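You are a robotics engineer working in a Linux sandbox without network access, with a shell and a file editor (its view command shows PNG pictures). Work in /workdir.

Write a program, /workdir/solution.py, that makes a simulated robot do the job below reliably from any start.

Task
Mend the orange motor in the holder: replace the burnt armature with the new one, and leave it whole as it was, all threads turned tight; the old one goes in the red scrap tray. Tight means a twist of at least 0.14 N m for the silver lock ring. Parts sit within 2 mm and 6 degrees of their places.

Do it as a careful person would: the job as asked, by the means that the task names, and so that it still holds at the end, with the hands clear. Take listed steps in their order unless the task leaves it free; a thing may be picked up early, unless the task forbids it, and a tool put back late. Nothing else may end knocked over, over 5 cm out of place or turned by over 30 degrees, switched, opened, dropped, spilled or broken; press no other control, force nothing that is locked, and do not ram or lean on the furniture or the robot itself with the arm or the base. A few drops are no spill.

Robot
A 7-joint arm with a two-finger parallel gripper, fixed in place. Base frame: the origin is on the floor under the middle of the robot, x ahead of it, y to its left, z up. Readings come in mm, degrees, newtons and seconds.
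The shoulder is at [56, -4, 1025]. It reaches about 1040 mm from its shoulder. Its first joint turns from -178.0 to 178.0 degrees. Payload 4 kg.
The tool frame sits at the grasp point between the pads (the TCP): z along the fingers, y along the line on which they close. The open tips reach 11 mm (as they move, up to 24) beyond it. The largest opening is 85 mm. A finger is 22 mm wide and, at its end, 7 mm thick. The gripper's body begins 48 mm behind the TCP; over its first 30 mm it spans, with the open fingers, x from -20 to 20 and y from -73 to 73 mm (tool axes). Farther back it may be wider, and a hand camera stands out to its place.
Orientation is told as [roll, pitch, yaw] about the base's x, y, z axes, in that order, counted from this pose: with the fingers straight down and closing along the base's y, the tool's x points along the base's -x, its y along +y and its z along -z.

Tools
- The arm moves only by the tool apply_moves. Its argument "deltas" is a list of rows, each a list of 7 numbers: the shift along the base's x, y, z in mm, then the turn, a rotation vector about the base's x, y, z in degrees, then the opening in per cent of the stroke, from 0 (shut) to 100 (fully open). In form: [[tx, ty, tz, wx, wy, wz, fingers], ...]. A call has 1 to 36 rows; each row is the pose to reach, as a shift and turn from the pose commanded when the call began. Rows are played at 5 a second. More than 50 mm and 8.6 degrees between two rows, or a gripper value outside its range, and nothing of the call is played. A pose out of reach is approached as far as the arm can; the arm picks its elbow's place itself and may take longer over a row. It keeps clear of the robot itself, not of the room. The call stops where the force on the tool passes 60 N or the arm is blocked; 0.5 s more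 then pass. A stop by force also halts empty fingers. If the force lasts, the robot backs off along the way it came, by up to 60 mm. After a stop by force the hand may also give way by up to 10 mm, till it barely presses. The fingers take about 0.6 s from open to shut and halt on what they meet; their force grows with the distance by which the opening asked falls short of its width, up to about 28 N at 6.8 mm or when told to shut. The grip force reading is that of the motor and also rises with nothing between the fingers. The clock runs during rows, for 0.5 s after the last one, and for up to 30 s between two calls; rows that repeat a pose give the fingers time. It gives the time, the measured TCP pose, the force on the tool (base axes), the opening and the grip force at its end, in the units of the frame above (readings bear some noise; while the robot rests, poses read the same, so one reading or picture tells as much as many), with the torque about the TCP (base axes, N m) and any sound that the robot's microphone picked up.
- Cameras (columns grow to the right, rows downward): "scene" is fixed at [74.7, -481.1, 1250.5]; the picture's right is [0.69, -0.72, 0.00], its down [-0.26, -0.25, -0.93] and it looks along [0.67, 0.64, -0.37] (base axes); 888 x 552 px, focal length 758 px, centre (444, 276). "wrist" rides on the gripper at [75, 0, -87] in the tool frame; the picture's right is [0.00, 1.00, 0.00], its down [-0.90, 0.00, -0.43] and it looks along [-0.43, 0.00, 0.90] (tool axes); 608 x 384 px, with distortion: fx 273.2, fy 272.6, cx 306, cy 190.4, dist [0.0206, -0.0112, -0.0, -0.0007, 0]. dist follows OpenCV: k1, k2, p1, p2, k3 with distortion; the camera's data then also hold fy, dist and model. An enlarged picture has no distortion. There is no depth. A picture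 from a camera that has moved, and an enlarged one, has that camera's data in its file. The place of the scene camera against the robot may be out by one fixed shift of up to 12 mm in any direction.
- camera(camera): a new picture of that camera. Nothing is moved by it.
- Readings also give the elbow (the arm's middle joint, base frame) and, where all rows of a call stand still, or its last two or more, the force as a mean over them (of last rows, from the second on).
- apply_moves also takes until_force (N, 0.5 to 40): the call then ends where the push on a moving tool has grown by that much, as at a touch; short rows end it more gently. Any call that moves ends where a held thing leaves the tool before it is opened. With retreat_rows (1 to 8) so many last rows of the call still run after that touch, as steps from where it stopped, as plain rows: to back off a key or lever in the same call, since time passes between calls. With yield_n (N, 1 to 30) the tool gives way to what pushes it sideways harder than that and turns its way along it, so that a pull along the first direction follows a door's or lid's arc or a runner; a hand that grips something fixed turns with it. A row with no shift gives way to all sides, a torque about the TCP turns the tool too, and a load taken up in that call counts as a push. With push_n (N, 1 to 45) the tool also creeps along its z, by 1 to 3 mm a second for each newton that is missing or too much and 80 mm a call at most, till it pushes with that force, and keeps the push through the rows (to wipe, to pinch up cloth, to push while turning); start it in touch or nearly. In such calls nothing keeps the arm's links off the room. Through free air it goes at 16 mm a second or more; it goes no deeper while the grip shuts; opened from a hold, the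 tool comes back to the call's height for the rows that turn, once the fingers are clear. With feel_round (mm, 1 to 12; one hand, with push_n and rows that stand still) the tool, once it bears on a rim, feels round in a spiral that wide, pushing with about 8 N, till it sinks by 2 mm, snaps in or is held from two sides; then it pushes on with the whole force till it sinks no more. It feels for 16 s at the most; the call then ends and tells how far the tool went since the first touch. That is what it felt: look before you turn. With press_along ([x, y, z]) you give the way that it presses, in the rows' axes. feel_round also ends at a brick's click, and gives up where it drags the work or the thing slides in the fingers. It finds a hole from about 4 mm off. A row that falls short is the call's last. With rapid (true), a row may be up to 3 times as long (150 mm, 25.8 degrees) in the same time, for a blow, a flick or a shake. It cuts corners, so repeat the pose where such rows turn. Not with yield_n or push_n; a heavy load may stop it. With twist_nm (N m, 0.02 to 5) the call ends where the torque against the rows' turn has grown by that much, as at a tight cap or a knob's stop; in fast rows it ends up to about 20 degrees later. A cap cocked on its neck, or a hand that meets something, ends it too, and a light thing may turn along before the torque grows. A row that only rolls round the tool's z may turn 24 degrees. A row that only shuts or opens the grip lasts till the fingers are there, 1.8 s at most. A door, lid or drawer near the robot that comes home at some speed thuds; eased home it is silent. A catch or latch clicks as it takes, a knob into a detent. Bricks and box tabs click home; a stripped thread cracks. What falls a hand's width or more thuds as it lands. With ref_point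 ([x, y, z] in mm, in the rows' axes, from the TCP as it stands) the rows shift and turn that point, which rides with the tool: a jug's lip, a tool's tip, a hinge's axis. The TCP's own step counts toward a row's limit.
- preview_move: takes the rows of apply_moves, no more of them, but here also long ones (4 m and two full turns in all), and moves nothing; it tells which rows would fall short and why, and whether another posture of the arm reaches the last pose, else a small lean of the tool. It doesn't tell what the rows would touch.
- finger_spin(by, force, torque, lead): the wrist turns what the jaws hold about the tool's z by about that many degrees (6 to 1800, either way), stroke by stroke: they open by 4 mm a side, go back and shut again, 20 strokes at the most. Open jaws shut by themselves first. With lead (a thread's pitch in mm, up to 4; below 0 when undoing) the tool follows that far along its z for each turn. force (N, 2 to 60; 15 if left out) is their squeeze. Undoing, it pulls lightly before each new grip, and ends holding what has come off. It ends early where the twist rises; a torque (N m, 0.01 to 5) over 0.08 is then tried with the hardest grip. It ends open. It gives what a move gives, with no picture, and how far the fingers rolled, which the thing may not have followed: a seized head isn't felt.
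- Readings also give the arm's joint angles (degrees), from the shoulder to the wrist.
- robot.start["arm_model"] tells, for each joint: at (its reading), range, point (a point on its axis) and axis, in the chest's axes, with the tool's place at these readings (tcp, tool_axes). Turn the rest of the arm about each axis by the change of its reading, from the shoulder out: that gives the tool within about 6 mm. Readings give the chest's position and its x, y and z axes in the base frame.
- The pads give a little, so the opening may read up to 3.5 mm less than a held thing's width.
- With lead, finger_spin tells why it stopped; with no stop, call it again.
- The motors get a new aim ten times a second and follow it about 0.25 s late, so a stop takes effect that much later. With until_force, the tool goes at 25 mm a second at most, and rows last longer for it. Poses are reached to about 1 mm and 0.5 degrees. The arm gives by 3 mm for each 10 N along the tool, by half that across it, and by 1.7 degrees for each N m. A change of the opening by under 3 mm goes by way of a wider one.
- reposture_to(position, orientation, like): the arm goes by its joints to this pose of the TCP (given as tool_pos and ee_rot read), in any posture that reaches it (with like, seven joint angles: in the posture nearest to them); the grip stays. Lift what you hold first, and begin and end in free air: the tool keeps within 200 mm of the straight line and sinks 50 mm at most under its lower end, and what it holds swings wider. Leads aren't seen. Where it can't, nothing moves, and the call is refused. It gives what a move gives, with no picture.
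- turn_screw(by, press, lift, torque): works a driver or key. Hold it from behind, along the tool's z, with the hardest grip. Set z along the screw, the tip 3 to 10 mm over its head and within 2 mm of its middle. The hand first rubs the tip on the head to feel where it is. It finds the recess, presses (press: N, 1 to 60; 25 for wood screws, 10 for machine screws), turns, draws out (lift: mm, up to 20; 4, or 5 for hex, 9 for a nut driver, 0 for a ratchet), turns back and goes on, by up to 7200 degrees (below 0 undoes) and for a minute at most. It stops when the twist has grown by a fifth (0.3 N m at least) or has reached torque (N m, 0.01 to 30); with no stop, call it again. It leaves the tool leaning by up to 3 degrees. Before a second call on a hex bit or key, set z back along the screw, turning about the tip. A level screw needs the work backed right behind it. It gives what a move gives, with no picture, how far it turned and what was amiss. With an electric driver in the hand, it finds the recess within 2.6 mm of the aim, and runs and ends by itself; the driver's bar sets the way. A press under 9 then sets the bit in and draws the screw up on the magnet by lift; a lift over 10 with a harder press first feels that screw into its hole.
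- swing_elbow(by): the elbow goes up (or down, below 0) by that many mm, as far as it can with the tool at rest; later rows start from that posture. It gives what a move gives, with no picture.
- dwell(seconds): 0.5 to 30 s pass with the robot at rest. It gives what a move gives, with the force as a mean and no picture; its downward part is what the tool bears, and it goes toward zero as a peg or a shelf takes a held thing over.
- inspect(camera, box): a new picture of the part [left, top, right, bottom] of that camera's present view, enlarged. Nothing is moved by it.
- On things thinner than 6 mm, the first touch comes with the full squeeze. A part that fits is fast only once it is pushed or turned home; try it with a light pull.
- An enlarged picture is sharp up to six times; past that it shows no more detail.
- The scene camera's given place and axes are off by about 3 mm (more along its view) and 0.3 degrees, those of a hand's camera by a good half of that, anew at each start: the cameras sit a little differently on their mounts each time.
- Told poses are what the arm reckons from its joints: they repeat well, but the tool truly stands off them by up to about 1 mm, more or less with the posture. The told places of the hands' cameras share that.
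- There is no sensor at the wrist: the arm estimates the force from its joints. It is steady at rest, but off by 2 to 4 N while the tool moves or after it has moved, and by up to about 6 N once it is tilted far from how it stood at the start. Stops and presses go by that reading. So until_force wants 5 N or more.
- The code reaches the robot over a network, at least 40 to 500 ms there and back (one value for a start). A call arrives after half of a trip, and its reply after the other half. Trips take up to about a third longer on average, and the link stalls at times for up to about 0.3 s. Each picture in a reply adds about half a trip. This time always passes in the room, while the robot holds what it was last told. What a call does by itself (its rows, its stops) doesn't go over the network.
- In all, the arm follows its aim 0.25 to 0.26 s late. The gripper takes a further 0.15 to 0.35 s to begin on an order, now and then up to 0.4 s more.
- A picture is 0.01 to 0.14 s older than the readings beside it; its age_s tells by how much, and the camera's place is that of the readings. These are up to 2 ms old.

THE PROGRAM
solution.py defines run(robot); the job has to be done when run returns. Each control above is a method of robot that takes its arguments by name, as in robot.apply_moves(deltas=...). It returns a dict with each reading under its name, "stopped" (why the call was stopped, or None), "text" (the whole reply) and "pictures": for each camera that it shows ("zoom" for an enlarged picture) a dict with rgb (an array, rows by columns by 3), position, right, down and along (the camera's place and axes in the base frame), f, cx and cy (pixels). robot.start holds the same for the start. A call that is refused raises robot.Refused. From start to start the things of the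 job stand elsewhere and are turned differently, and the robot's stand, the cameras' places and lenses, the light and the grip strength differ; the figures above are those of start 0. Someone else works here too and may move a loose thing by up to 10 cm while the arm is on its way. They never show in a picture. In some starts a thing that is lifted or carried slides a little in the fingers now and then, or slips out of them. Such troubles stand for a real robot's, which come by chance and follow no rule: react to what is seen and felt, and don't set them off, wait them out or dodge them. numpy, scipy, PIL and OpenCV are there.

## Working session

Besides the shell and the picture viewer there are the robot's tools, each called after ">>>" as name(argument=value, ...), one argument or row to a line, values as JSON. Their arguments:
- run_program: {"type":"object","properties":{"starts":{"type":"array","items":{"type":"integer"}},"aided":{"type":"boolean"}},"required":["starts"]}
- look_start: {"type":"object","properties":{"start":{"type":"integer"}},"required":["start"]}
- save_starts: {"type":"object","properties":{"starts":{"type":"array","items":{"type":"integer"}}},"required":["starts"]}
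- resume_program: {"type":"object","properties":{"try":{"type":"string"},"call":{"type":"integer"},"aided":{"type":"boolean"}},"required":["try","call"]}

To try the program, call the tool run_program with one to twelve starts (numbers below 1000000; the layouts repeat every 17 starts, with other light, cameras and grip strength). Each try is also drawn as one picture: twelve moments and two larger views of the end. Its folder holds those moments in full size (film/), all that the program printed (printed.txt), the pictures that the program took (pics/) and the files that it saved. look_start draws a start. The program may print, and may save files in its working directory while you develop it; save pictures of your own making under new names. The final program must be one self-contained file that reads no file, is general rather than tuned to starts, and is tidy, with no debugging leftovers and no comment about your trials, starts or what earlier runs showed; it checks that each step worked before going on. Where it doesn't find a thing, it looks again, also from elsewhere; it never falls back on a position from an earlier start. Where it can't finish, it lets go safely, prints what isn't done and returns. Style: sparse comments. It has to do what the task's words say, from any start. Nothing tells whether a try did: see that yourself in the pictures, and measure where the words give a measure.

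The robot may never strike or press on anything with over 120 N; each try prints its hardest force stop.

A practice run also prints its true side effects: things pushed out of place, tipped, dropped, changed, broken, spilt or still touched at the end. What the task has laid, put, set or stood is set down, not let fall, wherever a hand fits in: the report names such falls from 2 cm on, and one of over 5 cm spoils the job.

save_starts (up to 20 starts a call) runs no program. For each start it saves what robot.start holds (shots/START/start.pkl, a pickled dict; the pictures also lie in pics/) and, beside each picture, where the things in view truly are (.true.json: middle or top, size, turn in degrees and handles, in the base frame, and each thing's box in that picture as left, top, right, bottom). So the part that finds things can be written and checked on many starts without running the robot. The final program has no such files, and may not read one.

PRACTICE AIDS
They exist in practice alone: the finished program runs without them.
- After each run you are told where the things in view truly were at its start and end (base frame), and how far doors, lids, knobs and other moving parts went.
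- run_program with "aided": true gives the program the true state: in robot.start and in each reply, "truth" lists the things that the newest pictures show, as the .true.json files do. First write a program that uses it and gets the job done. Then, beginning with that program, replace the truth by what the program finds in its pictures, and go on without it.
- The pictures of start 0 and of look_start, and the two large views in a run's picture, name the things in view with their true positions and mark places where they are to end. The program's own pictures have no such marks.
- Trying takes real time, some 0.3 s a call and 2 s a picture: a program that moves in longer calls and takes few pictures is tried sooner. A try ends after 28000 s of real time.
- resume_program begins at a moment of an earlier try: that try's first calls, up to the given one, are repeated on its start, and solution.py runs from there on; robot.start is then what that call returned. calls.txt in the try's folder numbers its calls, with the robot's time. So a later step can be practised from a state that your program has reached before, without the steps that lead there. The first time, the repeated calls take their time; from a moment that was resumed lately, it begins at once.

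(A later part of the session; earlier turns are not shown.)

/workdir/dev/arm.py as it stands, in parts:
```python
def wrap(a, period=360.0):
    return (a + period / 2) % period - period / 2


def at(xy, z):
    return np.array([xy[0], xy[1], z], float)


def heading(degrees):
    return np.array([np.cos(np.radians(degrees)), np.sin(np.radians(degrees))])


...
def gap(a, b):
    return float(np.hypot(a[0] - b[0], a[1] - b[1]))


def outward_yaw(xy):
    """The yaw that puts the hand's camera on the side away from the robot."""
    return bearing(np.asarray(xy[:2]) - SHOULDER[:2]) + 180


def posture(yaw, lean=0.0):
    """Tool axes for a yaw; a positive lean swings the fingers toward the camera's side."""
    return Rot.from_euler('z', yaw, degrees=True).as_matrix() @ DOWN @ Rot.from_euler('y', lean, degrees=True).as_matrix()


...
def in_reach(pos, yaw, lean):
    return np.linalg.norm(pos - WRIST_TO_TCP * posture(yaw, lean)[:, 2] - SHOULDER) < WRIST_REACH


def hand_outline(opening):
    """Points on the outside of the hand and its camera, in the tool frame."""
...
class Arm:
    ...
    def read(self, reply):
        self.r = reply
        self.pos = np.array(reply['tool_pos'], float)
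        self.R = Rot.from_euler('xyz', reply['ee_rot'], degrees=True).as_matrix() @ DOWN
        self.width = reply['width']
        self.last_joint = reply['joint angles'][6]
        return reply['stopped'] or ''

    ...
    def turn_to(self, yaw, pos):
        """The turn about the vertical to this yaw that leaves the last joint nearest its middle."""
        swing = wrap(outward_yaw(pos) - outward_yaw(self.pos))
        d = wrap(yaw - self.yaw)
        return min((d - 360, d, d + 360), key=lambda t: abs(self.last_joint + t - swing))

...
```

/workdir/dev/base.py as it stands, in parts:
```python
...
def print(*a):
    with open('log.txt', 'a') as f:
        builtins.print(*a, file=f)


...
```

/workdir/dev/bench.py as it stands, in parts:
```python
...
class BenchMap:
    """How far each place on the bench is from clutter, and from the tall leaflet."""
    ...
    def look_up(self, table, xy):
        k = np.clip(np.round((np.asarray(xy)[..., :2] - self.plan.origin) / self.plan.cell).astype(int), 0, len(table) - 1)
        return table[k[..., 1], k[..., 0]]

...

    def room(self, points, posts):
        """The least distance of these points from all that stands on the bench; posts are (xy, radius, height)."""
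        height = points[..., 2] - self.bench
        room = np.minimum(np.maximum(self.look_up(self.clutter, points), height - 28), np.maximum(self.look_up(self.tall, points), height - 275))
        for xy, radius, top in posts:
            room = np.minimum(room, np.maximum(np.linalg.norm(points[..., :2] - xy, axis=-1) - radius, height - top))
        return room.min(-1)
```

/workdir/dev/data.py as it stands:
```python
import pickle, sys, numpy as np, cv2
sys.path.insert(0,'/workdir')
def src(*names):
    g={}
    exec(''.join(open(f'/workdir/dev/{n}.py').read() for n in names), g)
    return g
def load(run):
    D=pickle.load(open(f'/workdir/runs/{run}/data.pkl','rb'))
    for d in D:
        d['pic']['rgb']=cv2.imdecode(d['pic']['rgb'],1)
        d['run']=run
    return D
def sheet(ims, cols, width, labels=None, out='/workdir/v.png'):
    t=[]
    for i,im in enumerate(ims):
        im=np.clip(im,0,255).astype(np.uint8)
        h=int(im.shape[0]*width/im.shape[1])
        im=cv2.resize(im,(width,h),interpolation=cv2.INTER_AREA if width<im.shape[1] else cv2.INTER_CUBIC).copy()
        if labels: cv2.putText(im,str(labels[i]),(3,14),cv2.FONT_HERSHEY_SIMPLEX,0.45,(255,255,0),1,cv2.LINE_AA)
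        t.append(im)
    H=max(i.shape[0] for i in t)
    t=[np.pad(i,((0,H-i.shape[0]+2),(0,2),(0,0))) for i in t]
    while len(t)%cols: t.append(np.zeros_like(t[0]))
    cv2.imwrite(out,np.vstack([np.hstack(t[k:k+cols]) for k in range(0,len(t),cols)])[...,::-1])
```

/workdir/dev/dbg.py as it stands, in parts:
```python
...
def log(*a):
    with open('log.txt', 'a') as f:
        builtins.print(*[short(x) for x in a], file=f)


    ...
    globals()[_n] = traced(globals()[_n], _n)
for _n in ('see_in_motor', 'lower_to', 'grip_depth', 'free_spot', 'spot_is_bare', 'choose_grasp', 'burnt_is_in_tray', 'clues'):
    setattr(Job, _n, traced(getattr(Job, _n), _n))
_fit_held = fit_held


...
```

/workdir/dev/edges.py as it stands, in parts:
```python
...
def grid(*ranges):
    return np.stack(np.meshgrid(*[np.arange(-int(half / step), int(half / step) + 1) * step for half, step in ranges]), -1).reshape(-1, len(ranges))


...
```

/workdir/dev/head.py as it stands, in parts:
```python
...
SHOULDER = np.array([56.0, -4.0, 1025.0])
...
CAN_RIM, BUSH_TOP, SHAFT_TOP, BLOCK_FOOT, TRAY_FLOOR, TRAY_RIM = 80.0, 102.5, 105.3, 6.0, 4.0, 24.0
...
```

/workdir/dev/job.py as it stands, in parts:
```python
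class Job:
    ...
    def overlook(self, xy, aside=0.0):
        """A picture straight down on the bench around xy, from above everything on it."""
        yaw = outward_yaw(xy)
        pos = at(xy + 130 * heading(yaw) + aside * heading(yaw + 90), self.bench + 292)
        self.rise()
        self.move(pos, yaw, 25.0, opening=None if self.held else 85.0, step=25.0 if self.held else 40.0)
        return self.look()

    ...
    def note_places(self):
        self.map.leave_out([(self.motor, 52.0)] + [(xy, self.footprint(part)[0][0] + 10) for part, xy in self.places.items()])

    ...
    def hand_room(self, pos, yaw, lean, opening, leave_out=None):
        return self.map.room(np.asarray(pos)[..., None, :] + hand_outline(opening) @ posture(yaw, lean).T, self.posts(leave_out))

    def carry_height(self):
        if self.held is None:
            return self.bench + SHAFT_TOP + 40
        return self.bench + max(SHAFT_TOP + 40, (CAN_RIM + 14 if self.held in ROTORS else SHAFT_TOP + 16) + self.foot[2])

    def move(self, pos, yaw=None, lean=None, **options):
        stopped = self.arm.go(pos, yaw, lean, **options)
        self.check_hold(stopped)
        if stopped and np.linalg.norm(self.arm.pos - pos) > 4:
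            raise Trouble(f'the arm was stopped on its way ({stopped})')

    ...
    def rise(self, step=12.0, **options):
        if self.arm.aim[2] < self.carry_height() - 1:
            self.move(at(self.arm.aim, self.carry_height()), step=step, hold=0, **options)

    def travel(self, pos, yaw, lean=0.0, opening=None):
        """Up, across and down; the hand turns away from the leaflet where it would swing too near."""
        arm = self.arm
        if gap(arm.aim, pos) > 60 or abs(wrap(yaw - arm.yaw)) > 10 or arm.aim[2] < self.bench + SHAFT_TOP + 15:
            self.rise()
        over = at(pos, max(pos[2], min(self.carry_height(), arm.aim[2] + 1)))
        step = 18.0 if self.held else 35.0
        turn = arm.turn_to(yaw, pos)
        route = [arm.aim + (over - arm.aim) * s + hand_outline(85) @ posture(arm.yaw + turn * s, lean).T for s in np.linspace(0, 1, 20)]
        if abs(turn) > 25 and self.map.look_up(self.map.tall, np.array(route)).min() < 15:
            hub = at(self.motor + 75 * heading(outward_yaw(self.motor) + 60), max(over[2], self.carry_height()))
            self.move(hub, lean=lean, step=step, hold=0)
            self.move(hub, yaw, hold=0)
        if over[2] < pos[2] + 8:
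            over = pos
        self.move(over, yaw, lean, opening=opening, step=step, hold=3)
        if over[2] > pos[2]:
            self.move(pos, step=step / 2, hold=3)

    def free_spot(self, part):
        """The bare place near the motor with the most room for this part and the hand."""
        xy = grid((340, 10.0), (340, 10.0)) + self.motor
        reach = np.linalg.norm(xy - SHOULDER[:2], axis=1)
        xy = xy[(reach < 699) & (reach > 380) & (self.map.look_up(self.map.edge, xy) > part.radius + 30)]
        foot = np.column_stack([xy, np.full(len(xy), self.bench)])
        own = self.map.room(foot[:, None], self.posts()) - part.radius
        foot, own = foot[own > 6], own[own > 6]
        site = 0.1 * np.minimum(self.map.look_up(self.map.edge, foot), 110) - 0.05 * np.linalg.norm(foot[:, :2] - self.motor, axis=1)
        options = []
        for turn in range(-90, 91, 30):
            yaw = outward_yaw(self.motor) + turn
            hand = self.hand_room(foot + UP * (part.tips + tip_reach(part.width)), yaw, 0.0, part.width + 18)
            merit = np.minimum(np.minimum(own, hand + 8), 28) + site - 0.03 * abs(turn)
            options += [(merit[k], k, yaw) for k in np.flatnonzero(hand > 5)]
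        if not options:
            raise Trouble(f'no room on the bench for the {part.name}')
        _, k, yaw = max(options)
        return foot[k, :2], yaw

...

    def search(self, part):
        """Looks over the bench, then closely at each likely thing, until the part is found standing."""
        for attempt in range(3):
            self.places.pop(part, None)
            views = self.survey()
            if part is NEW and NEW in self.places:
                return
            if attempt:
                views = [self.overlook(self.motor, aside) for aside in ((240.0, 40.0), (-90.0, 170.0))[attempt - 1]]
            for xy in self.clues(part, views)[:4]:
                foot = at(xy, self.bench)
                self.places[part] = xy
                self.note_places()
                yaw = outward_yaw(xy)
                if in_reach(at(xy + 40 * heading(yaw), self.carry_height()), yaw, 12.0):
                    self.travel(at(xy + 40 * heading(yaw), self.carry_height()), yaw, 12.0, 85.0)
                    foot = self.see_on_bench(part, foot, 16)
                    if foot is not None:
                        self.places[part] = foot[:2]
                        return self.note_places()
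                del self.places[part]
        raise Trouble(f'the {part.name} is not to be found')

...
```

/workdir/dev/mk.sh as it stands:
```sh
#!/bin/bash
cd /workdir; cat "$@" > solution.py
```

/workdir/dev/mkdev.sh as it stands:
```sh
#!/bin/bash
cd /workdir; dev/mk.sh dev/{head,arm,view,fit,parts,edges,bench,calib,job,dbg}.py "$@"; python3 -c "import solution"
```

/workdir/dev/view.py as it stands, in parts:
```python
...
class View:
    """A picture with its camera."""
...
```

View /workdir/runs/017_start14/film.png

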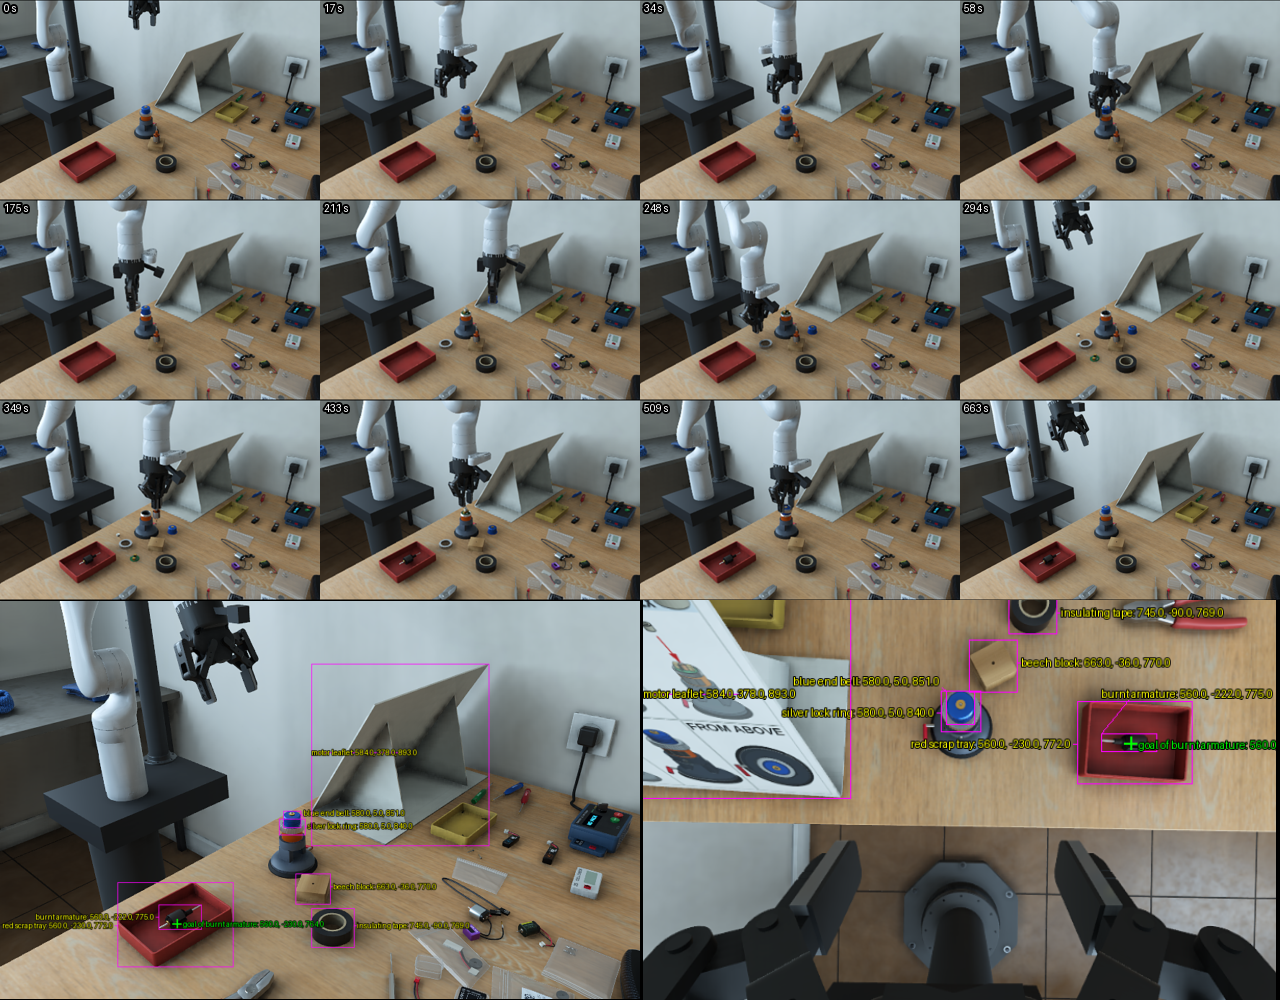

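```bash
cd /workdir; sed -n '248,276p;288,313p' runs/017_start14/log.txt | cut -c1-250; cat > /tmp/a.py <<'E'
import sys; sys.path.insert(0,'/workdir/dev')
from data import *
D=load('017_start14')
S=[d for d in D if 184<=d['n']<=200]
sheet([d['pic']['rgb'] for d in S],3,600,[f"{d['n']} {d['where']}" for d in S])
E
python3 /tmp/a.py
```

```text
183 t=436.0 apply_moves travel<take_from_bench<install [end bell] pos=[651.2, 65.3, 905.0] rot=[0.0, -0.1, -173.2] F=[1.5, -0.9, 1.5] w=46.0 q7=-2.3
184 t= inspect see_on_bench<take_from_bench<install [end bell]
   > fit_outline ['end bell'] [[651.24, 65.25, 760.27], 0.76]
185 t=439.0 apply_moves take_from_bench<install [end bell] pos=[651.2, 65.2, 819.6] rot=[0.0, -0.2, -173.2] F=[1.0, 0.2, 1.9] w=46.0 q7=-2.7 MOVED end bell [717.0, 118.0, 771.0] yaw -78.0 tilt 0
186 t= inspect see_on_bench<take_from_bench<install [end bell]
   > fit_outline ['end bell'] [[652.14, 68.7, 760.27], 0.02]
187 t=441.8 apply_moves rise<overlook<survey<search<install [end bell] pos=[651.3, 65.1, 905.9] rot=[0.0, -0.1, -173.2] F=[0.2, -1.0, -0.8] w=46.4 q7=-2.2
188 t=444.4 apply_moves overlook<survey<search<install [end bell] pos=[452.2, -107.1, 1052.1] rot=[0.1, 25.1, -179.0] F=[-0.4, 0.4, 0.4] w=85.2 q7=31.3
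189 t= camera overlook<survey<search<install [end bell]
190 t=446.4 apply_moves overlook<survey<search<install [end bell] pos=[450.7, 23.1, 1052.5] rot=[0.1, 25.1, -179.1] F=[-0.2, -0.8, 0.6] w=85.2 q7=-1.9
191 t= camera overlook<survey<search<install [end bell]
   > clues ['end bell'] [[718.29, 118.9], [692.79, 312.9], [719.29, 257.9], [488.79, 166.4], [625.29, -336.1]]
192 t=450.2 apply_moves travel<search<install [end bell] pos=[679.1, 111.2, 905.2] rot=[-0.1, 11.9, -169.3] F=[-0.5, 0.9, -0.1] w=85.2 q7=-10.4
193 t= inspect see_on_bench<search<install [end bell]
   > fit_outline ['end bell'] [[717.59, 118.4, 760.27], 0.78]
   > choose_grasp ['end bell'] [190.48, 0]
194 t=452.7 apply_moves travel<take_from_bench<install [end bell] pos=[717.8, 118.5, 905.7] rot=[0.0, 0.0, -169.5] F=[0.0, 0.2, 0.5] w=46.4 q7=-4.4
195 t= inspect see_on_bench<take_from_bench<install [end bell]
   > fit_outline ['end bell'] [[717.51, 118.17, 760.27], 0.78]
196 t=455.7 apply_moves take_from_bench<install [end bell] pos=[717.6, 117.7, 820.0] rot=[0.0, 0.0, -169.5] F=[1.4, 0.2, -0.3] w=46.4 q7=-5.3
197 t= inspect see_on_bench<take_from_bench<install [end bell]
   > fit_outline ['end bell'] [[717.59, 118.47, 760.27], 0.83]
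198 t=457.2 apply_moves take_from_bench<install [end bell] pos=[717.1, 118.7, 815.9] rot=[0.0, 0.0, -169.5] F=[2.3, -0.9, 0.8] w=46.0 q7=-5.4
199 t=460.4 apply_moves close_on<take_from_bench<install [end bell] pos=[717.8, 118.8, 786.6] rot=[0.0, 0.0, -169.5] F=[1.2, 0.0, 1.3] w=46.0 q7=-5.6
200 t=462.1 apply_moves close_on<take_from_bench<install [end bell] pos=[717.8, 118.8, 786.7] rot=[0.0, 0.0, -169.5] F=[1.0, -0.3, 1.2] w=30.0 q7=-5.6
201 t=463.7 apply_moves take_from_bench<install [end bell] pos=[718.0, 118.7, 807.4] rot=[0.0, 0.0, -169.4] F=[0.8, -0.8, -0.9] w=30.0 q7=-5.4 HELD end bell [-1.1, 0.5, 15.4] tilt 0
202 t=466.1 apply_moves rise<travel<fit_in<install [end bell] pos=[717.8, 118.7, 907.8] rot=[0.0, 0.0, -169.4] F=[1.2, -0.5, -0.7] w=30.0 q7=-4.0 HELD end bell [-0.9, 0.5, 15.8] tilt 0
203 t=469.4 apply_moves travel<fit_in<install [end bell] pos=[580.6, 5.4, 908.0] rot=[0.0, 0.2, -179.1] F=[2.2, -0.3, 0.1] w=30.0 q7=-7.3 HELD end bell [-0.7, 0.4, 15.0] tilt 0
204 t= inspect see_held<fit_in<install [end bell]
211 t=484.3 apply_moves rise<travel<take_from_bench<install [lock ring] pos=[580.9, 5.2, 905.4] rot=[0.0, 0.2, -179.1] F=[1.0, -0.3, 0.2] w=46.0 q7=-7.1
212 t=487.1 apply_moves travel<take_from_bench<install [lock ring] pos=[580.2, -95.8, 905.6] rot=[-0.2, 0.0, 125.3] F=[0.3, 0.4, -0.8] w=60.0 q7=-43.4
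213 t= inspect see_on_bench<take_from_bench<install [lock ring]
   > fit_outline ['lock ring'] [[580.94, -96.18, 760.27], 0.76]
214 t=490.4 apply_moves take_from_bench<install [lock ring] pos=[581.4, -96.4, 805.6] rot=[-0.2, 0.0, 125.3] F=[1.4, -0.5, 1.0] w=60.0 q7=-42.8
215 t= inspect see_on_bench<take_from_bench<install [lock ring]
   > fit_outline ['lock ring'] [[580.94, -95.88, 760.27], 0.68]
216 t=491.9 apply_moves take_from_bench<install [lock ring] pos=[581.2, -95.6, 802.0] rot=[-0.2, 0.0, 125.3] F=[1.5, 0.3, 1.0] w=60.0 q7=-42.9
217 t=494.6 apply_moves close_on<take_from_bench<install [lock ring] pos=[581.2, -96.2, 783.0] rot=[-0.2, 0.0, 125.3] F=[0.5, -0.9, 0.9] w=60.0 q7=-42.7
218 t=496.2 apply_moves close_on<take_from_bench<install [lock ring] pos=[581.1, -96.2, 783.0] rot=[-0.2, 0.0, 124.9] F=[1.2, -1.2, 0.8] w=44.0 q7=-43.0
219 t=497.8 apply_moves take_from_bench<install [lock ring] pos=[580.8, -96.1, 803.4] rot=[-0.2, 0.0, 124.9] F=[0.1, -1.9, -0.9] w=44.0 q7=-43.0 HELD lock ring [-0.5, 0.7, 17.4] tilt 0
220 t=500.2 apply_moves rise<travel<fit_in<install [lock ring] pos=[580.9, -96.5, 905.6] rot=[-0.2, 0.0, 124.9] F=[2.2, -1.1, -0.5] w=44.0 q7=-43.8 HELD lock ring [-0.9, 0.5, 17.6] tilt 0
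221 t=503.1 apply_moves travel<fit_in<install [lock ring] pos=[581.0, 6.0, 905.3] rot=[0.2, -0.1, -178.8] F=[0.4, -0.9, 0.5] w=44.0 q7=-6.5 HELD lock ring [-1.0, -0.1, 17.3] tilt 0
222 t= inspect see_held<fit_in<install [lock ring]
   > fit_held lock ring shift [0.27, 0.3, -0.48] pitch -1.26 match 0.95
223 t=505.6 apply_moves fit_in<install [lock ring] pos=[581.8, 6.1, 892.8] rot=[0.2, -0.1, -178.9] F=[0.3, -0.7, 0.4] w=44.0 q7=-6.7 HELD lock ring [-0.8, 0.0, 17.8] tilt 0
224 t=509.4 apply_moves lower_to<fit_in<install [lock ring] pos=[582.2, 5.5, 874.4] rot=[0.2, -0.1, -178.9] F=[0.2, -1.1, -0.1] w=44.0 q7=-6.9 !! stopped in row 16: TOUCH HELD lock ring [-1.2, 0.4, 17.4] tilt 9
   > lower_to [] 12.72
225 t= inspect see_held<fit_in<install [lock ring]
   > fit_held lock ring shift [0.62, -0.14, 0.48] pitch -8.82 match 0.96
226 t=510.8 apply_moves fit_in<install [lock ring] pos=[581.9, 5.6, 878.3] rot=[0.2, -0.1, -178.9] F=[0.9, 0.5, -2.0] w=44.0 q7=-6.8 HELD lock ring [-0.9, 0.5, 17.3] tilt 9
227 t=512.5 apply_moves fit_in<install [lock ring] pos=[578.7, 5.4, 877.8] rot=[-0.1, 8.9, -178.9] F=[1.1, 0.0, -0.8] w=44.0 q7=-7.8 HELD lock ring [-0.3, 0.5, 17.0] tilt 0
228 t=516.1 apply_moves lower_to<fit_in<install [lock ring] pos=[578.2, 5.3, 860.8] rot=[-0.1, 8.9, -178.8] F=[1.2, -0.3, 1.0] w=44.0 q7=-8.2 !! stopped in row 14: TOUCH HELD lock ring [-1.0, 0.4, 17.9] tilt 0
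   > lower_to [] -0.32
229 t=517.7 apply_moves let_go<fit_in<install [lock ring] pos=[578.2, 5.3, 860.8] rot=[-0.1, 8.9, -178.8] F=[0.6, -0.1, 0.7] w=58.4 q7=-8.2
230 t=519.7 apply_moves let_go<fit_in<install [lock ring] pos=[578.9, 5.1, 882.0] rot=[-0.1, 8.9, -178.8] F=[0.3, 0.2, -1.1] w=58.4 q7=-7.6
```

View /workdir/v.png

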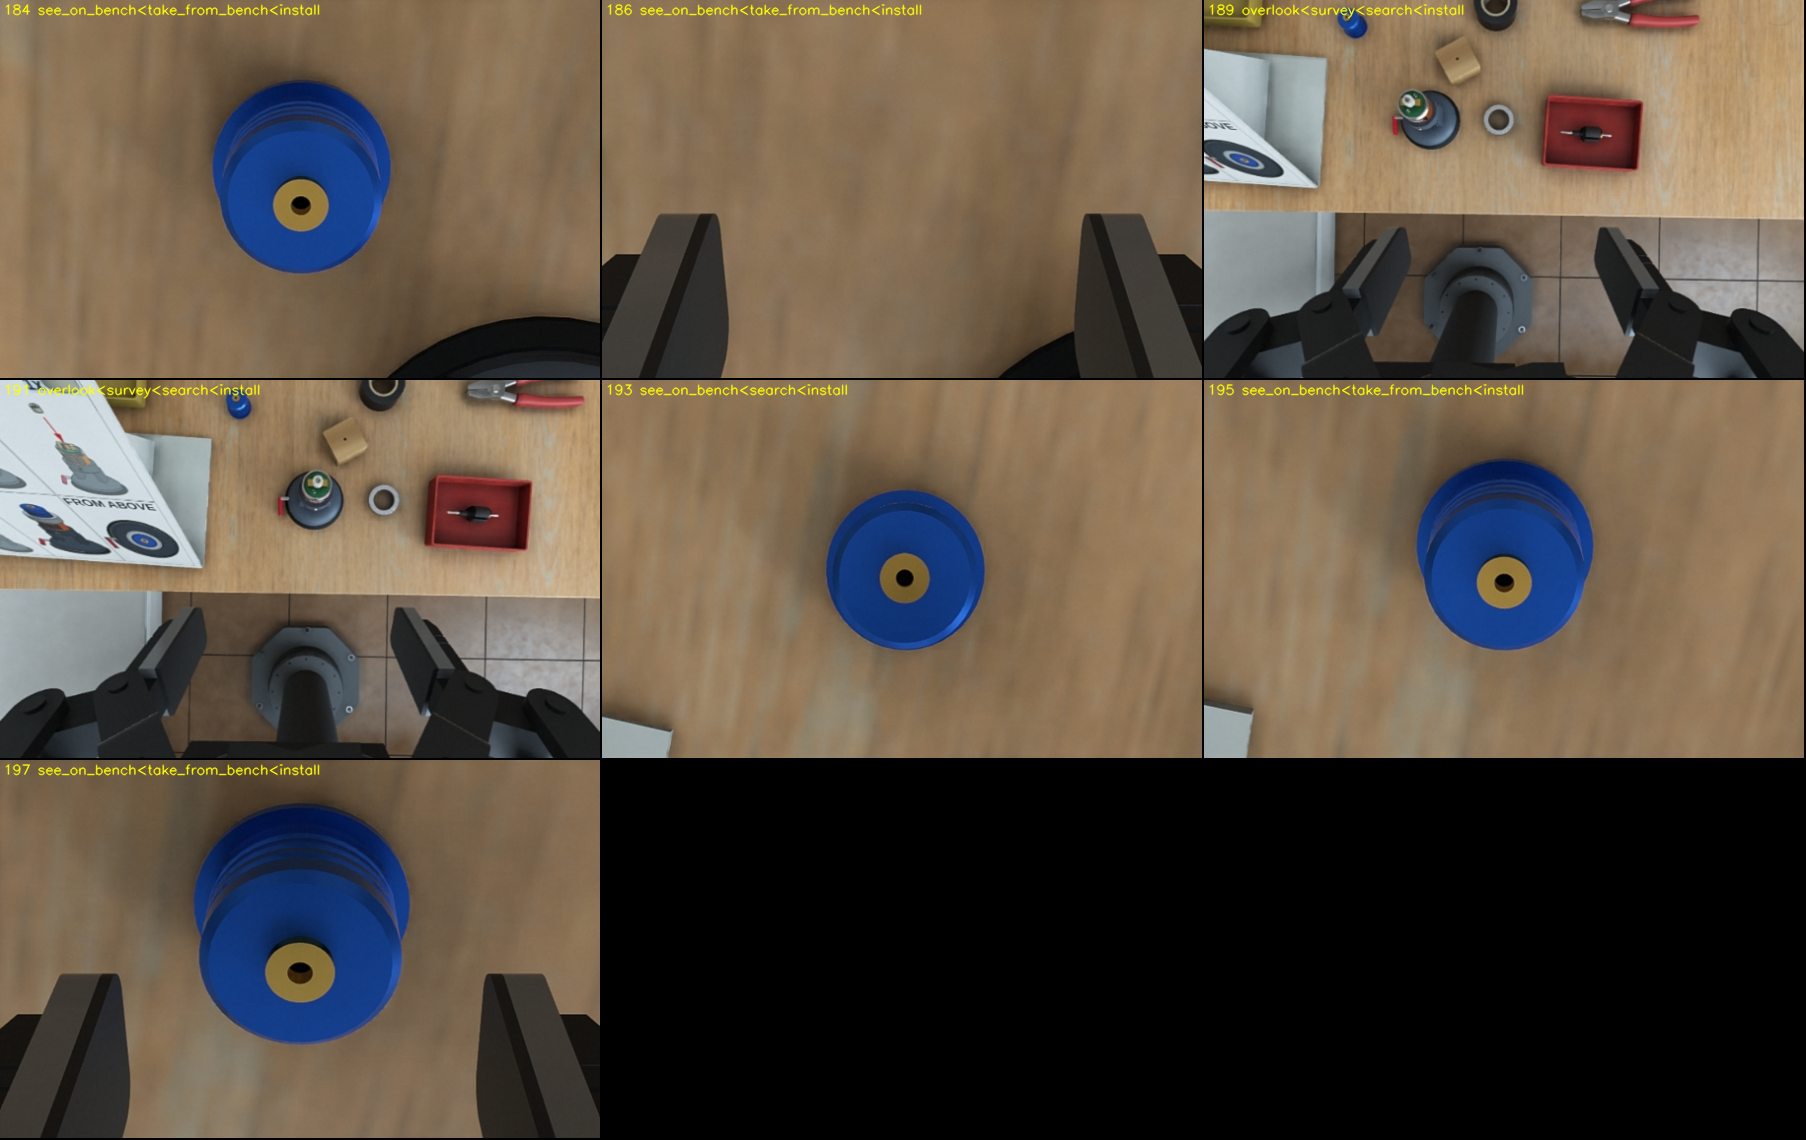

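```bash
cd /workdir; python3 - <<'E'
import re
p='dev/job.py'; s=open(p).read()
old=s[s.index("    def travel(self"):s.index("    def free_spot")]
new='''    def detour(self, goal, yaw, lean, opening):
        """A place to go by and turn at, where the straight way passes too near the leaflet."""
        arm, s = self.arm, np.linspace(0, 1, 24)
        turn = arm.turn_to(yaw, goal)
        hands = np.array([hand_outline(opening) @ posture(arm.yaw + turn * k, arm.lean + (lean - arm.lean) * k).T for k in s])

        def room(a, b, hand):
            return self.map.leaflet_room((a + (b - a) * s[:, None])[:, None] + hand).min()

        enough = min(18, room(arm.aim, arm.aim, hands[0]) - 3, room(goal, goal, hands[-1]) - 3)
        if room(arm.aim, goal, hands) >= enough:
            return None
        vias = [at((arm.aim + goal)[:2] / 2 + shift, max(self.carry_height(), min(arm.aim[2], goal[2]))) for shift in grid((200, 25.0), (200, 25.0))]
        vias = [v for v in vias if gap(v, SHOULDER) > 350 and in_reach(v, arm.yaw, lean) and in_reach(v, yaw, lean)]
        return max(vias, default=None, key=lambda v: min(enough, room(arm.aim, v, hands[0]), room(v, v, hands), room(v, goal, hands[-1]))
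                   - 0.01 * (gap(arm.aim, v) + gap(v, goal)))

    def travel(self, pos, yaw, lean=0.0, opening=None):
        """Up, across and down."""
        arm = self.arm
        if gap(arm.aim, pos) > 60 or abs(wrap(yaw - arm.yaw)) > 10 or arm.aim[2] < self.bench + SHAFT_TOP + 15:
            self.rise()
        over = at(pos, max(pos[2], min(self.carry_height(), arm.aim[2] + 1)))
        over = pos if over[2] < pos[2] + 8 else over
        step = 18.0 if self.held else 35.0
        via = self.detour(over, yaw, lean, max(arm.width, opening or 0.0)) if self.map else None
        if via is not None:
            self.move(via, step=step, hold=0)
            self.move(via, yaw, lean, hold=0)
        self.move(over, yaw, lean, opening=opening, step=step, hold=3)
        if over[2] > pos[2]:
            self.move(pos, step=step / 2, hold=3)

'''
s=s.replace(old,new)
s=s.replace('''        self.rise()
        self.move(pos, yaw, 25.0, opening=None if self.held else 85.0, step=25.0 if self.held else 40.0)
''','''        self.travel(pos, yaw, 25.0, None if self.held else 85.0)
''')
s=s.replace('''                yaw = outward_yaw(xy)
                if in_reach(at(xy + 40 * heading(yaw), self.carry_height()), yaw, 12.0):
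                    self.travel(at(xy + 40 * heading(yaw), self.carry_height()), yaw, 12.0, 85.0)
                    foot''','''                if self.hover_by(xy):
                    foot''')
s=s.replace('''    def search(self, part):''','''    def hover_by(self, xy):
        """Brings the camera over a place on the bench; false if no way there is free."""
        options = []
        for turn in range(-120, 121, 30):
            yaw = outward_yaw(xy) + turn
            for back, lean in ((40, 12.0), (90, 30.0)):
                pos = at(xy + back * heading(yaw), self.carry_height())
                room = self.hand_room(pos, yaw, lean, 40.0)
                if room > 6 and in_reach(pos, yaw, lean):
                    options.append((min(room, 20) - 0.05 * abs(turn) - 0.2 * lean, yaw, lean, pos))
        if options:
            _, yaw, lean, pos = max(options, key=lambda o: o[0])
            self.travel(pos, yaw, lean, 40.0)
        return bool(options)

    def search(self, part):''')
open(p,'w').write(s)
p='dev/bench.py'; s=open(p).read()
s=s.replace('''    def room(self, points, posts):''','''    def leaflet_room(self, points):
        return np.maximum(self.look_up(self.tall, points), points[..., 2] - self.bench - 275)

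    def room(self, points, posts):''')
s=s.replace("np.maximum(self.look_up(self.tall, points), height - 275))\n","self.leaflet_room(points))\n")
open(p,'w').write(s)
p='dev/dbg.py'; s=open(p).read()
s=s.replace("'burnt_is_in_tray', 'clues')","'burnt_is_in_tray', 'clues')").replace("_fit_held = fit_held\n","""_detour = Job.detour


def _logged_detour(self, *a):
    via = _detour(self, *a)
    if via is not None:
        log('   > detour', via)
    return via


Job.detour = _logged_detour
_fit_held = fit_held
""")
open(p,'w').write(s)
E
grep -n "leaflet_room" dev/*.py; dev/mkdev.sh
cat > /tmp/a.py <<'E'
import sys,time; sys.path.insert(0,'/workdir/dev')
from data import *
g=src('head','arm','view','fit','parts','edges','bench','calib','job'); globals().update(g)
D=load('017_start14'); d={x['n']:x for x in D}
views=[View(d[n]['pic'],d[n]['mount'],d[n]['gains']) for n in (189,191)]
class R: start=dict(tool_pos=[450.7, 23.1, 1052.5],ee_rot=[0.1, 25.1, -179.1],width=85,stopped=None); 
R.start['joint angles']=[0]*7
j=Job(R); j.motor=d[191]['motor']; j.bench=d[191]['bench']; j.map=BenchMap(views,j.motor,j.bench); j.note_places()
t=time.time(); print(j.detour(np.array([679.1,111.2,905.2]),-169.3,12,85), time.time()-t)
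j.travel=lambda *a: print(a)
j.hover_by(np.array([718.,118.9]))
j.arm.aim=np.array([717.8,118.7,907.8]); j.arm.aim_R=posture(-169.4)
print(j.detour(np.array([580.6,5.4,908]),-179.1,0,30))
print(j.map.leaflet_room(j.arm.aim+hand_outline(46)@posture(-169.4).T).min())
im=j.map.plan.rgb.copy(); im[j.map.tall==0]*=[1,.5,.5]
sheet([im.transpose(1,0,2)[::-1,::-1]],1,700)
E
python3 /tmp/a.py
```

```text
dev/bench.py:113:    def leaflet_room(self, points):
dev/bench.py:119:        room = np.minimum(np.maximum(self.look_up(self.clutter, points), height - 28), self.leaflet_room(points))
dev/job.py:191:            return self.map.leaflet_room((a + (b - a) * s[:, None])[:, None] + hand).min()
None 0.003809690475463867
(array([704.65904447,  81.19033406, 905.57307579]), np.float64(250.51719867379745), 12.0, 40.0)
[724.2   87.05 907.8 ]
12.0
```

View /workdir/v.png

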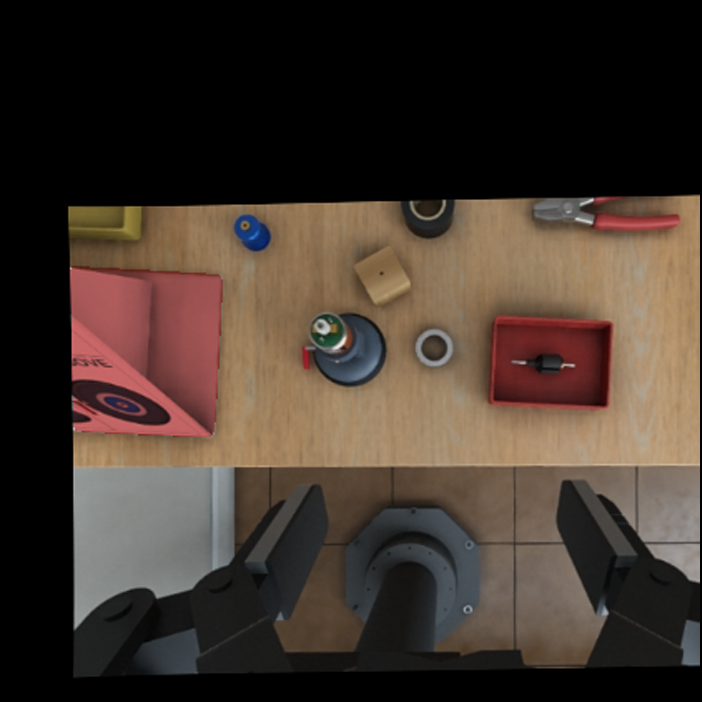

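>>> run_program(
  starts=[114,115,116,117,118,119,120,121,122,123,124,125],
)

```text
start 114: the program ran to its end; ended at 639 s after 235 calls; force stops 0; side effects: none; picture: runs/018_start114/film.png
truly, at the start (base frame, mm): new armature middle [571.0, -64.0, 802.0], turned -123.0 degrees; blue end bell middle [630.0, 5.0, 851.0], turned -90.0 degrees; silver lock ring middle [630.0, 5.0, 840.0], turned -90.0 degrees; red scrap tray top [610.0, -230.0, 764.0], turned -93.0 degrees; beech block middle [571.0, -64.0, 770.0], turned -115.0 degrees; red scrap tray middle [610.0, -230.0, 772.0], turned -93.0 degrees
truly, at the end (base frame, mm): new armature middle [630.0, 5.0, 829.0], turned -115.0 degrees; blue end bell middle [630.0, 5.0, 851.0], turned -116.0 degrees; silver lock ring middle [630.0, 5.0, 840.0], turned 41.0 degrees; burnt armature middle [611.0, -219.0, 775.0], turned 177.0 degrees; red scrap tray top [610.0, -230.0, 764.0], turned -93.0 degrees; beech block middle [571.0, -64.0, 770.0], turned -115.0 degrees; red scrap tray middle [610.0, -230.0, 772.0], turned -93.0 degrees; insulating tape middle [795.0, -90.0, 769.0], turned 90.0 degrees; motor leaflet middle [633.0, 366.0, 893.0], turned -91.0 degrees
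truly, parts that move: labelled parts box lid turns from 0 (shut) to 170 (open) degrees: -0 at the start, -0 to -0 on the way, -0 at the end; flat parts box lid turns from 0 (shut) to 170 (open) degrees: -0 at the start, -0 to -0 on the way, -0 at the end

start 115: the program ran to its end; ended at 713 s after 248 calls; force stops 0; side effects: none; picture: runs/018_start115/film.png
truly, at the start (base frame, mm): new armature middle [571.0, 348.0, 802.0], turned -76.0 degrees; blue end bell middle [548.0, 484.0, 851.0], turned -45.0 degrees; silver lock ring middle [548.0, 484.0, 840.0], turned -45.0 degrees; red scrap tray top [700.0, 304.0, 764.0], turned -48.0 degrees; beech block middle [571.0, 348.0, 770.0], turned -68.0 degrees
truly, at the end (base frame, mm): new armature middle [548.0, 484.0, 829.0], turned -65.0 degrees; blue end bell middle [548.0, 484.0, 851.0], turned 30.0 degrees; silver lock ring middle [548.0, 484.0, 840.0], turned -47.0 degrees; burnt armature middle [696.0, 311.0, 775.0], turned -137.0 degrees; red scrap tray top [700.0, 304.0, 764.0], turned -48.0 degrees; beech block middle [571.0, 348.0, 770.0], turned -68.0 degrees; red scrap tray middle [700.0, 304.0, 772.0], turned -48.0 degrees; motor leaflet middle [308.0, 718.0, 893.0], turned -46.0 degrees; insulating tape middle [732.0, 534.0, 769.0], turned 135.0 degrees
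truly, parts that move: flat parts box lid turns from 0 (shut) to 170 (open) degrees: -0 at the start, -0 to -0 on the way, -0 at the end

start 116: the program ran to its end; ended at 683 s after 232 calls; force stops 0; side effects: none; picture: runs/018_start116/film.png
truly, at the start (base frame, mm): new armature middle [663.0, -37.0, 802.0], turned -69.0 degrees; blue end bell middle [580.0, 5.0, 851.0], turned -90.0 degrees; silver lock ring middle [580.0, 5.0, 840.0], turned -90.0 degrees; red scrap tray top [560.0, -230.0, 764.0], turned -93.0 degrees; motor leaflet middle [583.0, 374.0, 893.0], turned -93.0 degrees
truly, at the end (base frame, mm): new armature middle [580.0, 5.0, 829.0], turned -67.0 degrees; blue end bell middle [580.0, 5.0, 851.0], turned -81.0 degrees; silver lock ring middle [580.0, 5.0, 840.0], turned -6.0 degrees; burnt armature middle [560.0, -226.0, 775.0], turned 177.0 degrees; red scrap tray top [560.0, -230.0, 764.0], turned -93.0 degrees; beech block middle [663.0, -36.0, 770.0], turned -61.0 degrees; red scrap tray middle [560.0, -230.0, 772.0], turned -93.0 degrees; insulating tape middle [745.0, -90.0, 769.0], turned 90.0 degrees; motor leaflet middle [583.0, 374.0, 893.0], turned -93.0 degrees
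truly, parts that move: flat parts box lid turns from 0 (shut) to 170 (open) degrees: -0 at the start, -0 to -0 on the way, -0 at the end

start 117: the program ran to its end; ended at 114 s after 59 calls; force stops 0; side effects: none; picture: runs/018_start117/film.png
truly, at the start (base frame, mm): new armature middle [778.0, 32.0, 802.0], turned -87.0 degrees; blue end bell middle [730.0, 105.0, 851.0], turned -90.0 degrees; silver lock ring middle [730.0, 105.0, 840.0], turned -90.0 degrees; red scrap tray top [710.0, -130.0, 764.0], turned -93.0 degrees
truly, at the end (base frame, mm): new armature middle [778.0, 32.0, 802.0], turned -87.0 degrees; blue end bell middle [730.0, 105.0, 851.0], turned -90.0 degrees; silver lock ring middle [730.0, 105.0, 840.0], turned -90.0 degrees; burnt armature middle [730.0, 105.0, 829.0], turned -90.0 degrees; red scrap tray top [710.0, -130.0, 764.0], turned -93.0 degrees; beech block middle [778.0, 32.0, 770.0], turned -79.0 degrees; red scrap tray middle [710.0, -130.0, 772.0], turned -93.0 degrees; insulating tape middle [895.0, 10.0, 769.0], turned 90.0 degrees
truly, parts that move: flat parts box lid turns from 0 (shut) to 170 (open) degrees: -0 at the start, -0 to -0 on the way, -0 at the end
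FAILED    self.feel_bench()
    ~~~~~~~~~~~~~~~^^
  File "solution.py", line 672, in feel_bench
    raise Trouble('no bare place on the bench to feel')
<run_path>.Trouble: no bare place on the bench to feel

start 118: the program ran to its end; ended at 624 s after 235 calls; force stops 0; side effects: none; picture: runs/018_start118/film.png
truly, at the start (base frame, mm): new armature middle [564.0, -52.0, 802.0], turned -86.0 degrees; blue end bell middle [630.0, 5.0, 851.0], turned -90.0 degrees; silver lock ring middle [630.0, 5.0, 840.0], turned -90.0 degrees; red scrap tray top [610.0, -230.0, 764.0], turned -93.0 degrees; beech block middle [564.0, -52.0, 770.0], turned -78.0 degrees; red scrap tray middle [610.0, -230.0, 772.0], turned -93.0 degrees
truly, at the end (base frame, mm): new armature middle [630.0, 5.0, 829.0], turned -77.0 degrees; blue end bell middle [630.0, 5.0, 851.0], turned -152.0 degrees; silver lock ring middle [630.0, 5.0, 840.0], turned -92.0 degrees; burnt armature middle [609.0, -218.0, 775.0], turned 177.0 degrees; red scrap tray top [610.0, -230.0, 764.0], turned -93.0 degrees; beech block middle [563.0, -52.0, 770.0], turned -78.0 degrees; motor leaflet middle [570.0, 295.0, 893.0], turned -105.0 degrees; red scrap tray middle [610.0, -230.0, 772.0], turned -93.0 degrees; insulating tape middle [795.0, -90.0, 769.0], turned 90.0 degrees
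truly, parts that move: flat parts box lid turns from 0 (shut) to 170 (open) degrees: -0 at the start, -0 to -0 on the way, -0 at the end

start 119: the program ran to its end; ended at 773 s after 254 calls; force stops 0; side effects: none; picture: runs/018_start119/film.png
truly, at the start (base frame, mm): new armature middle [665.0, 44.0, 802.0], turned -102.0 degrees; blue end bell middle [730.0, 105.0, 851.0], turned -90.0 degrees; silver lock ring middle [730.0, 105.0, 840.0], turned -90.0 degrees; red scrap tray top [710.0, -130.0, 764.0], turned -93.0 degrees; beech block middle [665.0, 44.0, 770.0], turned -94.0 degrees
truly, at the end (base frame, mm): new armature middle [730.0, 105.0, 829.0], turned -97.0 degrees; blue end bell middle [730.0, 105.0, 851.0], turned -79.0 degrees; silver lock ring middle [730.0, 105.0, 840.0], turned 42.0 degrees; burnt armature middle [709.0, -118.0, 775.0], turned 177.0 degrees; red scrap tray top [710.0, -130.0, 764.0], turned -93.0 degrees; beech block middle [665.0, 44.0, 770.0], turned -94.0 degrees; red scrap tray middle [710.0, -130.0, 772.0], turned -93.0 degrees; insulating tape middle [895.0, 10.0, 769.0], turned 90.0 degrees; motor leaflet middle [741.0, 425.0, 893.0], turned -88.0 degrees
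truly, parts that move: flat parts box lid turns from 0 (shut) to 170 (open) degrees: -0 at the start, -0 to -0 on the way, -0 at the end

start 120: the program ran to its end; ended at 717 s after 230 calls; force stops 0; side effects: none; picture: runs/018_start120/film.png
truly, at the start (base frame, mm): new armature middle [646.0, -83.0, 802.0], turned -56.0 degrees; blue end bell middle [580.0, 5.0, 851.0], turned -90.0 degrees; silver lock ring middle [580.0, 5.0, 840.0], turned -90.0 degrees; red scrap tray top [560.0, -230.0, 764.0], turned -93.0 degrees; red scrap tray middle [560.0, -230.0, 772.0], turned -93.0 degrees; beech block middle [646.0, -83.0, 770.0], turned -48.0 degrees; insulating tape middle [745.0, -90.0, 769.0], turned 90.0 degrees
truly, at the end (base frame, mm): new armature middle [580.0, 5.0, 829.0], turned -47.0 degrees; blue end bell middle [580.0, 5.0, 851.0], turned -137.0 degrees; silver lock ring middle [580.0, 5.0, 840.0], turned 56.0 degrees; burnt armature middle [559.0, -224.0, 775.0], turned 177.0 degrees; red scrap tray top [560.0, -230.0, 764.0], turned -93.0 degrees; beech block middle [646.0, -83.0, 770.0], turned -48.0 degrees; red scrap tray middle [560.0, -230.0, 772.0], turned -93.0 degrees; insulating tape middle [745.0, -90.0, 769.0], turned 90.0 degrees; motor leaflet middle [586.0, 352.0, 893.0], turned -90.0 degrees
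truly, parts that move: flat parts box lid turns from 0 (shut) to 170 (open) degrees: -0 at the start, -0 to -0 on the way, -0 at the end

start 121: the program ran to its end; ended at 317 s after 117 calls; force stops 0; side effects: none; picture: runs/018_start121/film.png
truly, at the start (base frame, mm): new armature middle [605.0, 8.0, 802.0], turned -119.0 degrees; blue end bell middle [580.0, 105.0, 851.0], turned -90.0 degrees; silver lock ring middle [580.0, 105.0, 840.0], turned -90.0 degrees; red scrap tray top [560.0, -130.0, 764.0], turned -93.0 degrees; motor leaflet middle [584.0, 442.0, 893.0], turned -89.0 degrees; beech block middle [605.0, 8.0, 770.0], turned -111.0 degrees
truly, at the end (base frame, mm): new armature middle [605.0, 8.0, 802.0], turned -119.0 degrees; green brush plate middle [580.0, 105.0, 843.0], turned -90.0 degrees; blue end bell middle [514.0, 24.0, 776.0], turned -92.0 degrees; silver lock ring middle [680.0, 96.0, 765.0], turned 90.0 degrees; red scrap tray top [560.0, -130.0, 764.0], turned -93.0 degrees; red scrap tray middle [560.0, -130.0, 772.0], turned -93.0 degrees; pliers middle [753.0, -198.0, 768.0], turned 94.0 degrees; beech block middle [605.0, 8.0, 770.0], turned -111.0 degrees; insulating tape middle [745.0, 10.0, 769.0], turned 90.0 degrees; brown screw carton lid middle [875.0, -248.0, 773.0], turned 93.0 degrees; brown screw carton middle [875.0, -248.0, 768.0], turned 93.0 degrees; deep-dish wheel middle [886.0, -183.0, 765.0], turned 100.0 degrees; deep-dish wheel middle [905.0, -123.0, 765.0], turned -11.0 degrees; deep-dish wheel middle [917.0, -158.0, 765.0], turned -48.0 degrees; silver hex driver middle [874.0, -26.0, 763.0], turned 90.0 degrees; deep-dish wheel middle [934.0, -186.0, 765.0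], turned -122.0 degrees
FAILED  self.search(part)
           ~~~~~~~~~~~^^^^^^
  File "solution.py", line 1044, in search
    raise Trouble(f'the {part.name} is not to be found')
<run_path>.Trouble: the end bell is not to be found

start 122: the program ran to its end; ended at 657 s after 239 calls; force stops 0; side effects: none; picture: runs/018_start122/film.png
truly, at the start (base frame, mm): new armature middle [554.0, -107.0, 802.0], turned -101.0 degrees; blue end bell middle [630.0, 5.0, 851.0], turned -90.0 degrees; silver lock ring middle [630.0, 5.0, 840.0], turned -90.0 degrees; red scrap tray top [610.0, -230.0, 764.0], turned -93.0 degrees; beech block middle [554.0, -107.0, 770.0], turned -93.0 degrees; motor leaflet middle [621.0, 356.0, 893.0], turned -88.0 degrees
truly, at the end (base frame, mm): new armature middle [630.0, 5.0, 829.0], turned -82.0 degrees; blue end bell middle [630.0, 5.0, 851.0], turned -94.0 degrees; silver lock ring middle [630.0, 5.0, 840.0], turned -108.0 degrees; burnt armature middle [598.0, -217.0, 775.0], turned -179.0 degrees; red scrap tray top [610.0, -231.0, 764.0], turned -93.0 degrees; beech block middle [554.0, -107.0, 770.0], turned -93.0 degrees; red scrap tray middle [610.0, -231.0, 772.0], turned -93.0 degrees; insulating tape middle [795.0, -90.0, 769.0], turned 90.0 degrees; motor leaflet middle [621.0, 356.0, 893.0], turned -88.0 degrees
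truly, parts that move: flat parts box lid turns from 0 (shut) to 170 (open) degrees: -0 at the start, -0 to -0 on the way, -0 at the end

start 123: the program ran to its end; ended at 669 s after 240 calls; force stops 0; side effects: none; picture: runs/018_start123/film.png
truly, at the start (base frame, mm): new armature middle [594.0, -496.0, 802.0], turned -116.0 degrees; blue end bell middle [520.0, -442.0, 851.0], turned -135.0 degrees; silver lock ring middle [520.0, -442.0, 840.0], turned -135.0 degrees; red scrap tray top [339.0, -594.0, 764.0], turned -138.0 degrees; motor leaflet middle [752.0, -213.0, 893.0], turned -138.0 degrees
truly, at the end (base frame, mm): new armature middle [519.0, -442.0, 829.0], turned -116.0 degrees; blue end bell middle [520.0, -442.0, 851.0], turned 8.0 degrees; silver lock ring middle [520.0, -442.0, 840.0], turned 43.0 degrees; burnt armature middle [349.0, -590.0, 775.0], turned 131.0 degrees; red scrap tray top [339.0, -595.0, 764.0], turned -138.0 degrees; beech block middle [594.0, -496.0, 770.0], turned -108.0 degrees; red scrap tray middle [339.0, -595.0, 772.0], turned -138.0 degrees; motor leaflet middle [752.0, -213.0, 893.0], turned -138.0 degrees; insulating tape middle [569.0, -626.0, 769.0], turned 45.0 degrees
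truly, parts that move: flat parts box lid turns from 0 (shut) to 170 (open) degrees: -0 at the start, -0 to -0 on the way, -0 at the end

start 124: the program ran to its end; ended at 623 s after 234 calls; force stops 0; side effects: none; picture: runs/018_start124/film.png
truly, at the start (base frame, mm): new armature middle [658.0, -47.0, 802.0], turned -81.0 degrees; blue end bell middle [580.0, 55.0, 851.0], turned -90.0 degrees; silver lock ring middle [580.0, 55.0, 840.0], turned -90.0 degrees; red scrap tray top [560.0, -180.0, 764.0], turned -93.0 degrees; motor leaflet middle [583.0, 373.0, 893.0], turned -86.0 degrees; parts tray middle [755.0, 370.0, 770.0], turned 88.0 degrees
truly, at the end (base frame, mm): new armature middle [580.0, 55.0, 829.0], turned -70.0 degrees; blue end bell middle [580.0, 55.0, 851.0], turned -90.0 degrees; silver lock ring middle [580.0, 55.0, 840.0], turned -134.0 degrees; burnt armature middle [561.0, -174.0, 775.0], turned 178.0 degrees; red scrap tray top [560.0, -181.0, 764.0], turned -93.0 degrees; beech block middle [659.0, -46.0, 770.0], turned -73.0 degrees; red scrap tray middle [560.0, -181.0, 772.0], turned -93.0 degrees; motor leaflet middle [583.0, 373.0, 893.0], turned -86.0 degrees; insulating tape middle [745.0, -40.0, 769.0], turned 90.0 degrees
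truly, parts that move: flat parts box lid turns from 0 (shut) to 170 (open) degrees: -0 at the start, -0 to -0 on the way, -0 at the end

start 125: the program ran to its end; ended at 652 s after 238 calls; force stops 0; side effects: none; picture: runs/018_start125/film.png
truly, at the start (base frame, mm): new armature middle [631.0, -145.0, 802.0], turned -63.0 degrees; blue end bell middle [630.0, -45.0, 851.0], turned -90.0 degrees; silver lock ring middle [630.0, -45.0, 840.0], turned -90.0 degrees; red scrap tray top [610.0, -280.0, 764.0], turned -93.0 degrees
truly, at the end (base frame, mm): new armature middle [630.0, -45.0, 829.0], turned -52.0 degrees; blue end bell middle [630.0, -45.0, 851.0], turned -115.0 degrees; silver lock ring middle [630.0, -45.0, 840.0], turned -74.0 degrees; burnt armature middle [609.0, -270.0, 775.0], turned 177.0 degrees; red scrap tray top [610.0, -280.0, 764.0], turned -93.0 degrees; beech block middle [631.0, -145.0, 770.0], turned -55.0 degrees; red scrap tray middle [610.0, -280.0, 772.0], turned -93.0 degrees; insulating tape middle [795.0, -140.0, 769.0], turned 90.0 degrees; motor leaflet middle [618.0, 320.0, 893.0], turned -89.0 degrees
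truly, parts that move: flat parts box lid turns from 0 (shut) to 170 (open) degrees: -0 at the start, -0 to -0 on the way, -0 at the end
```

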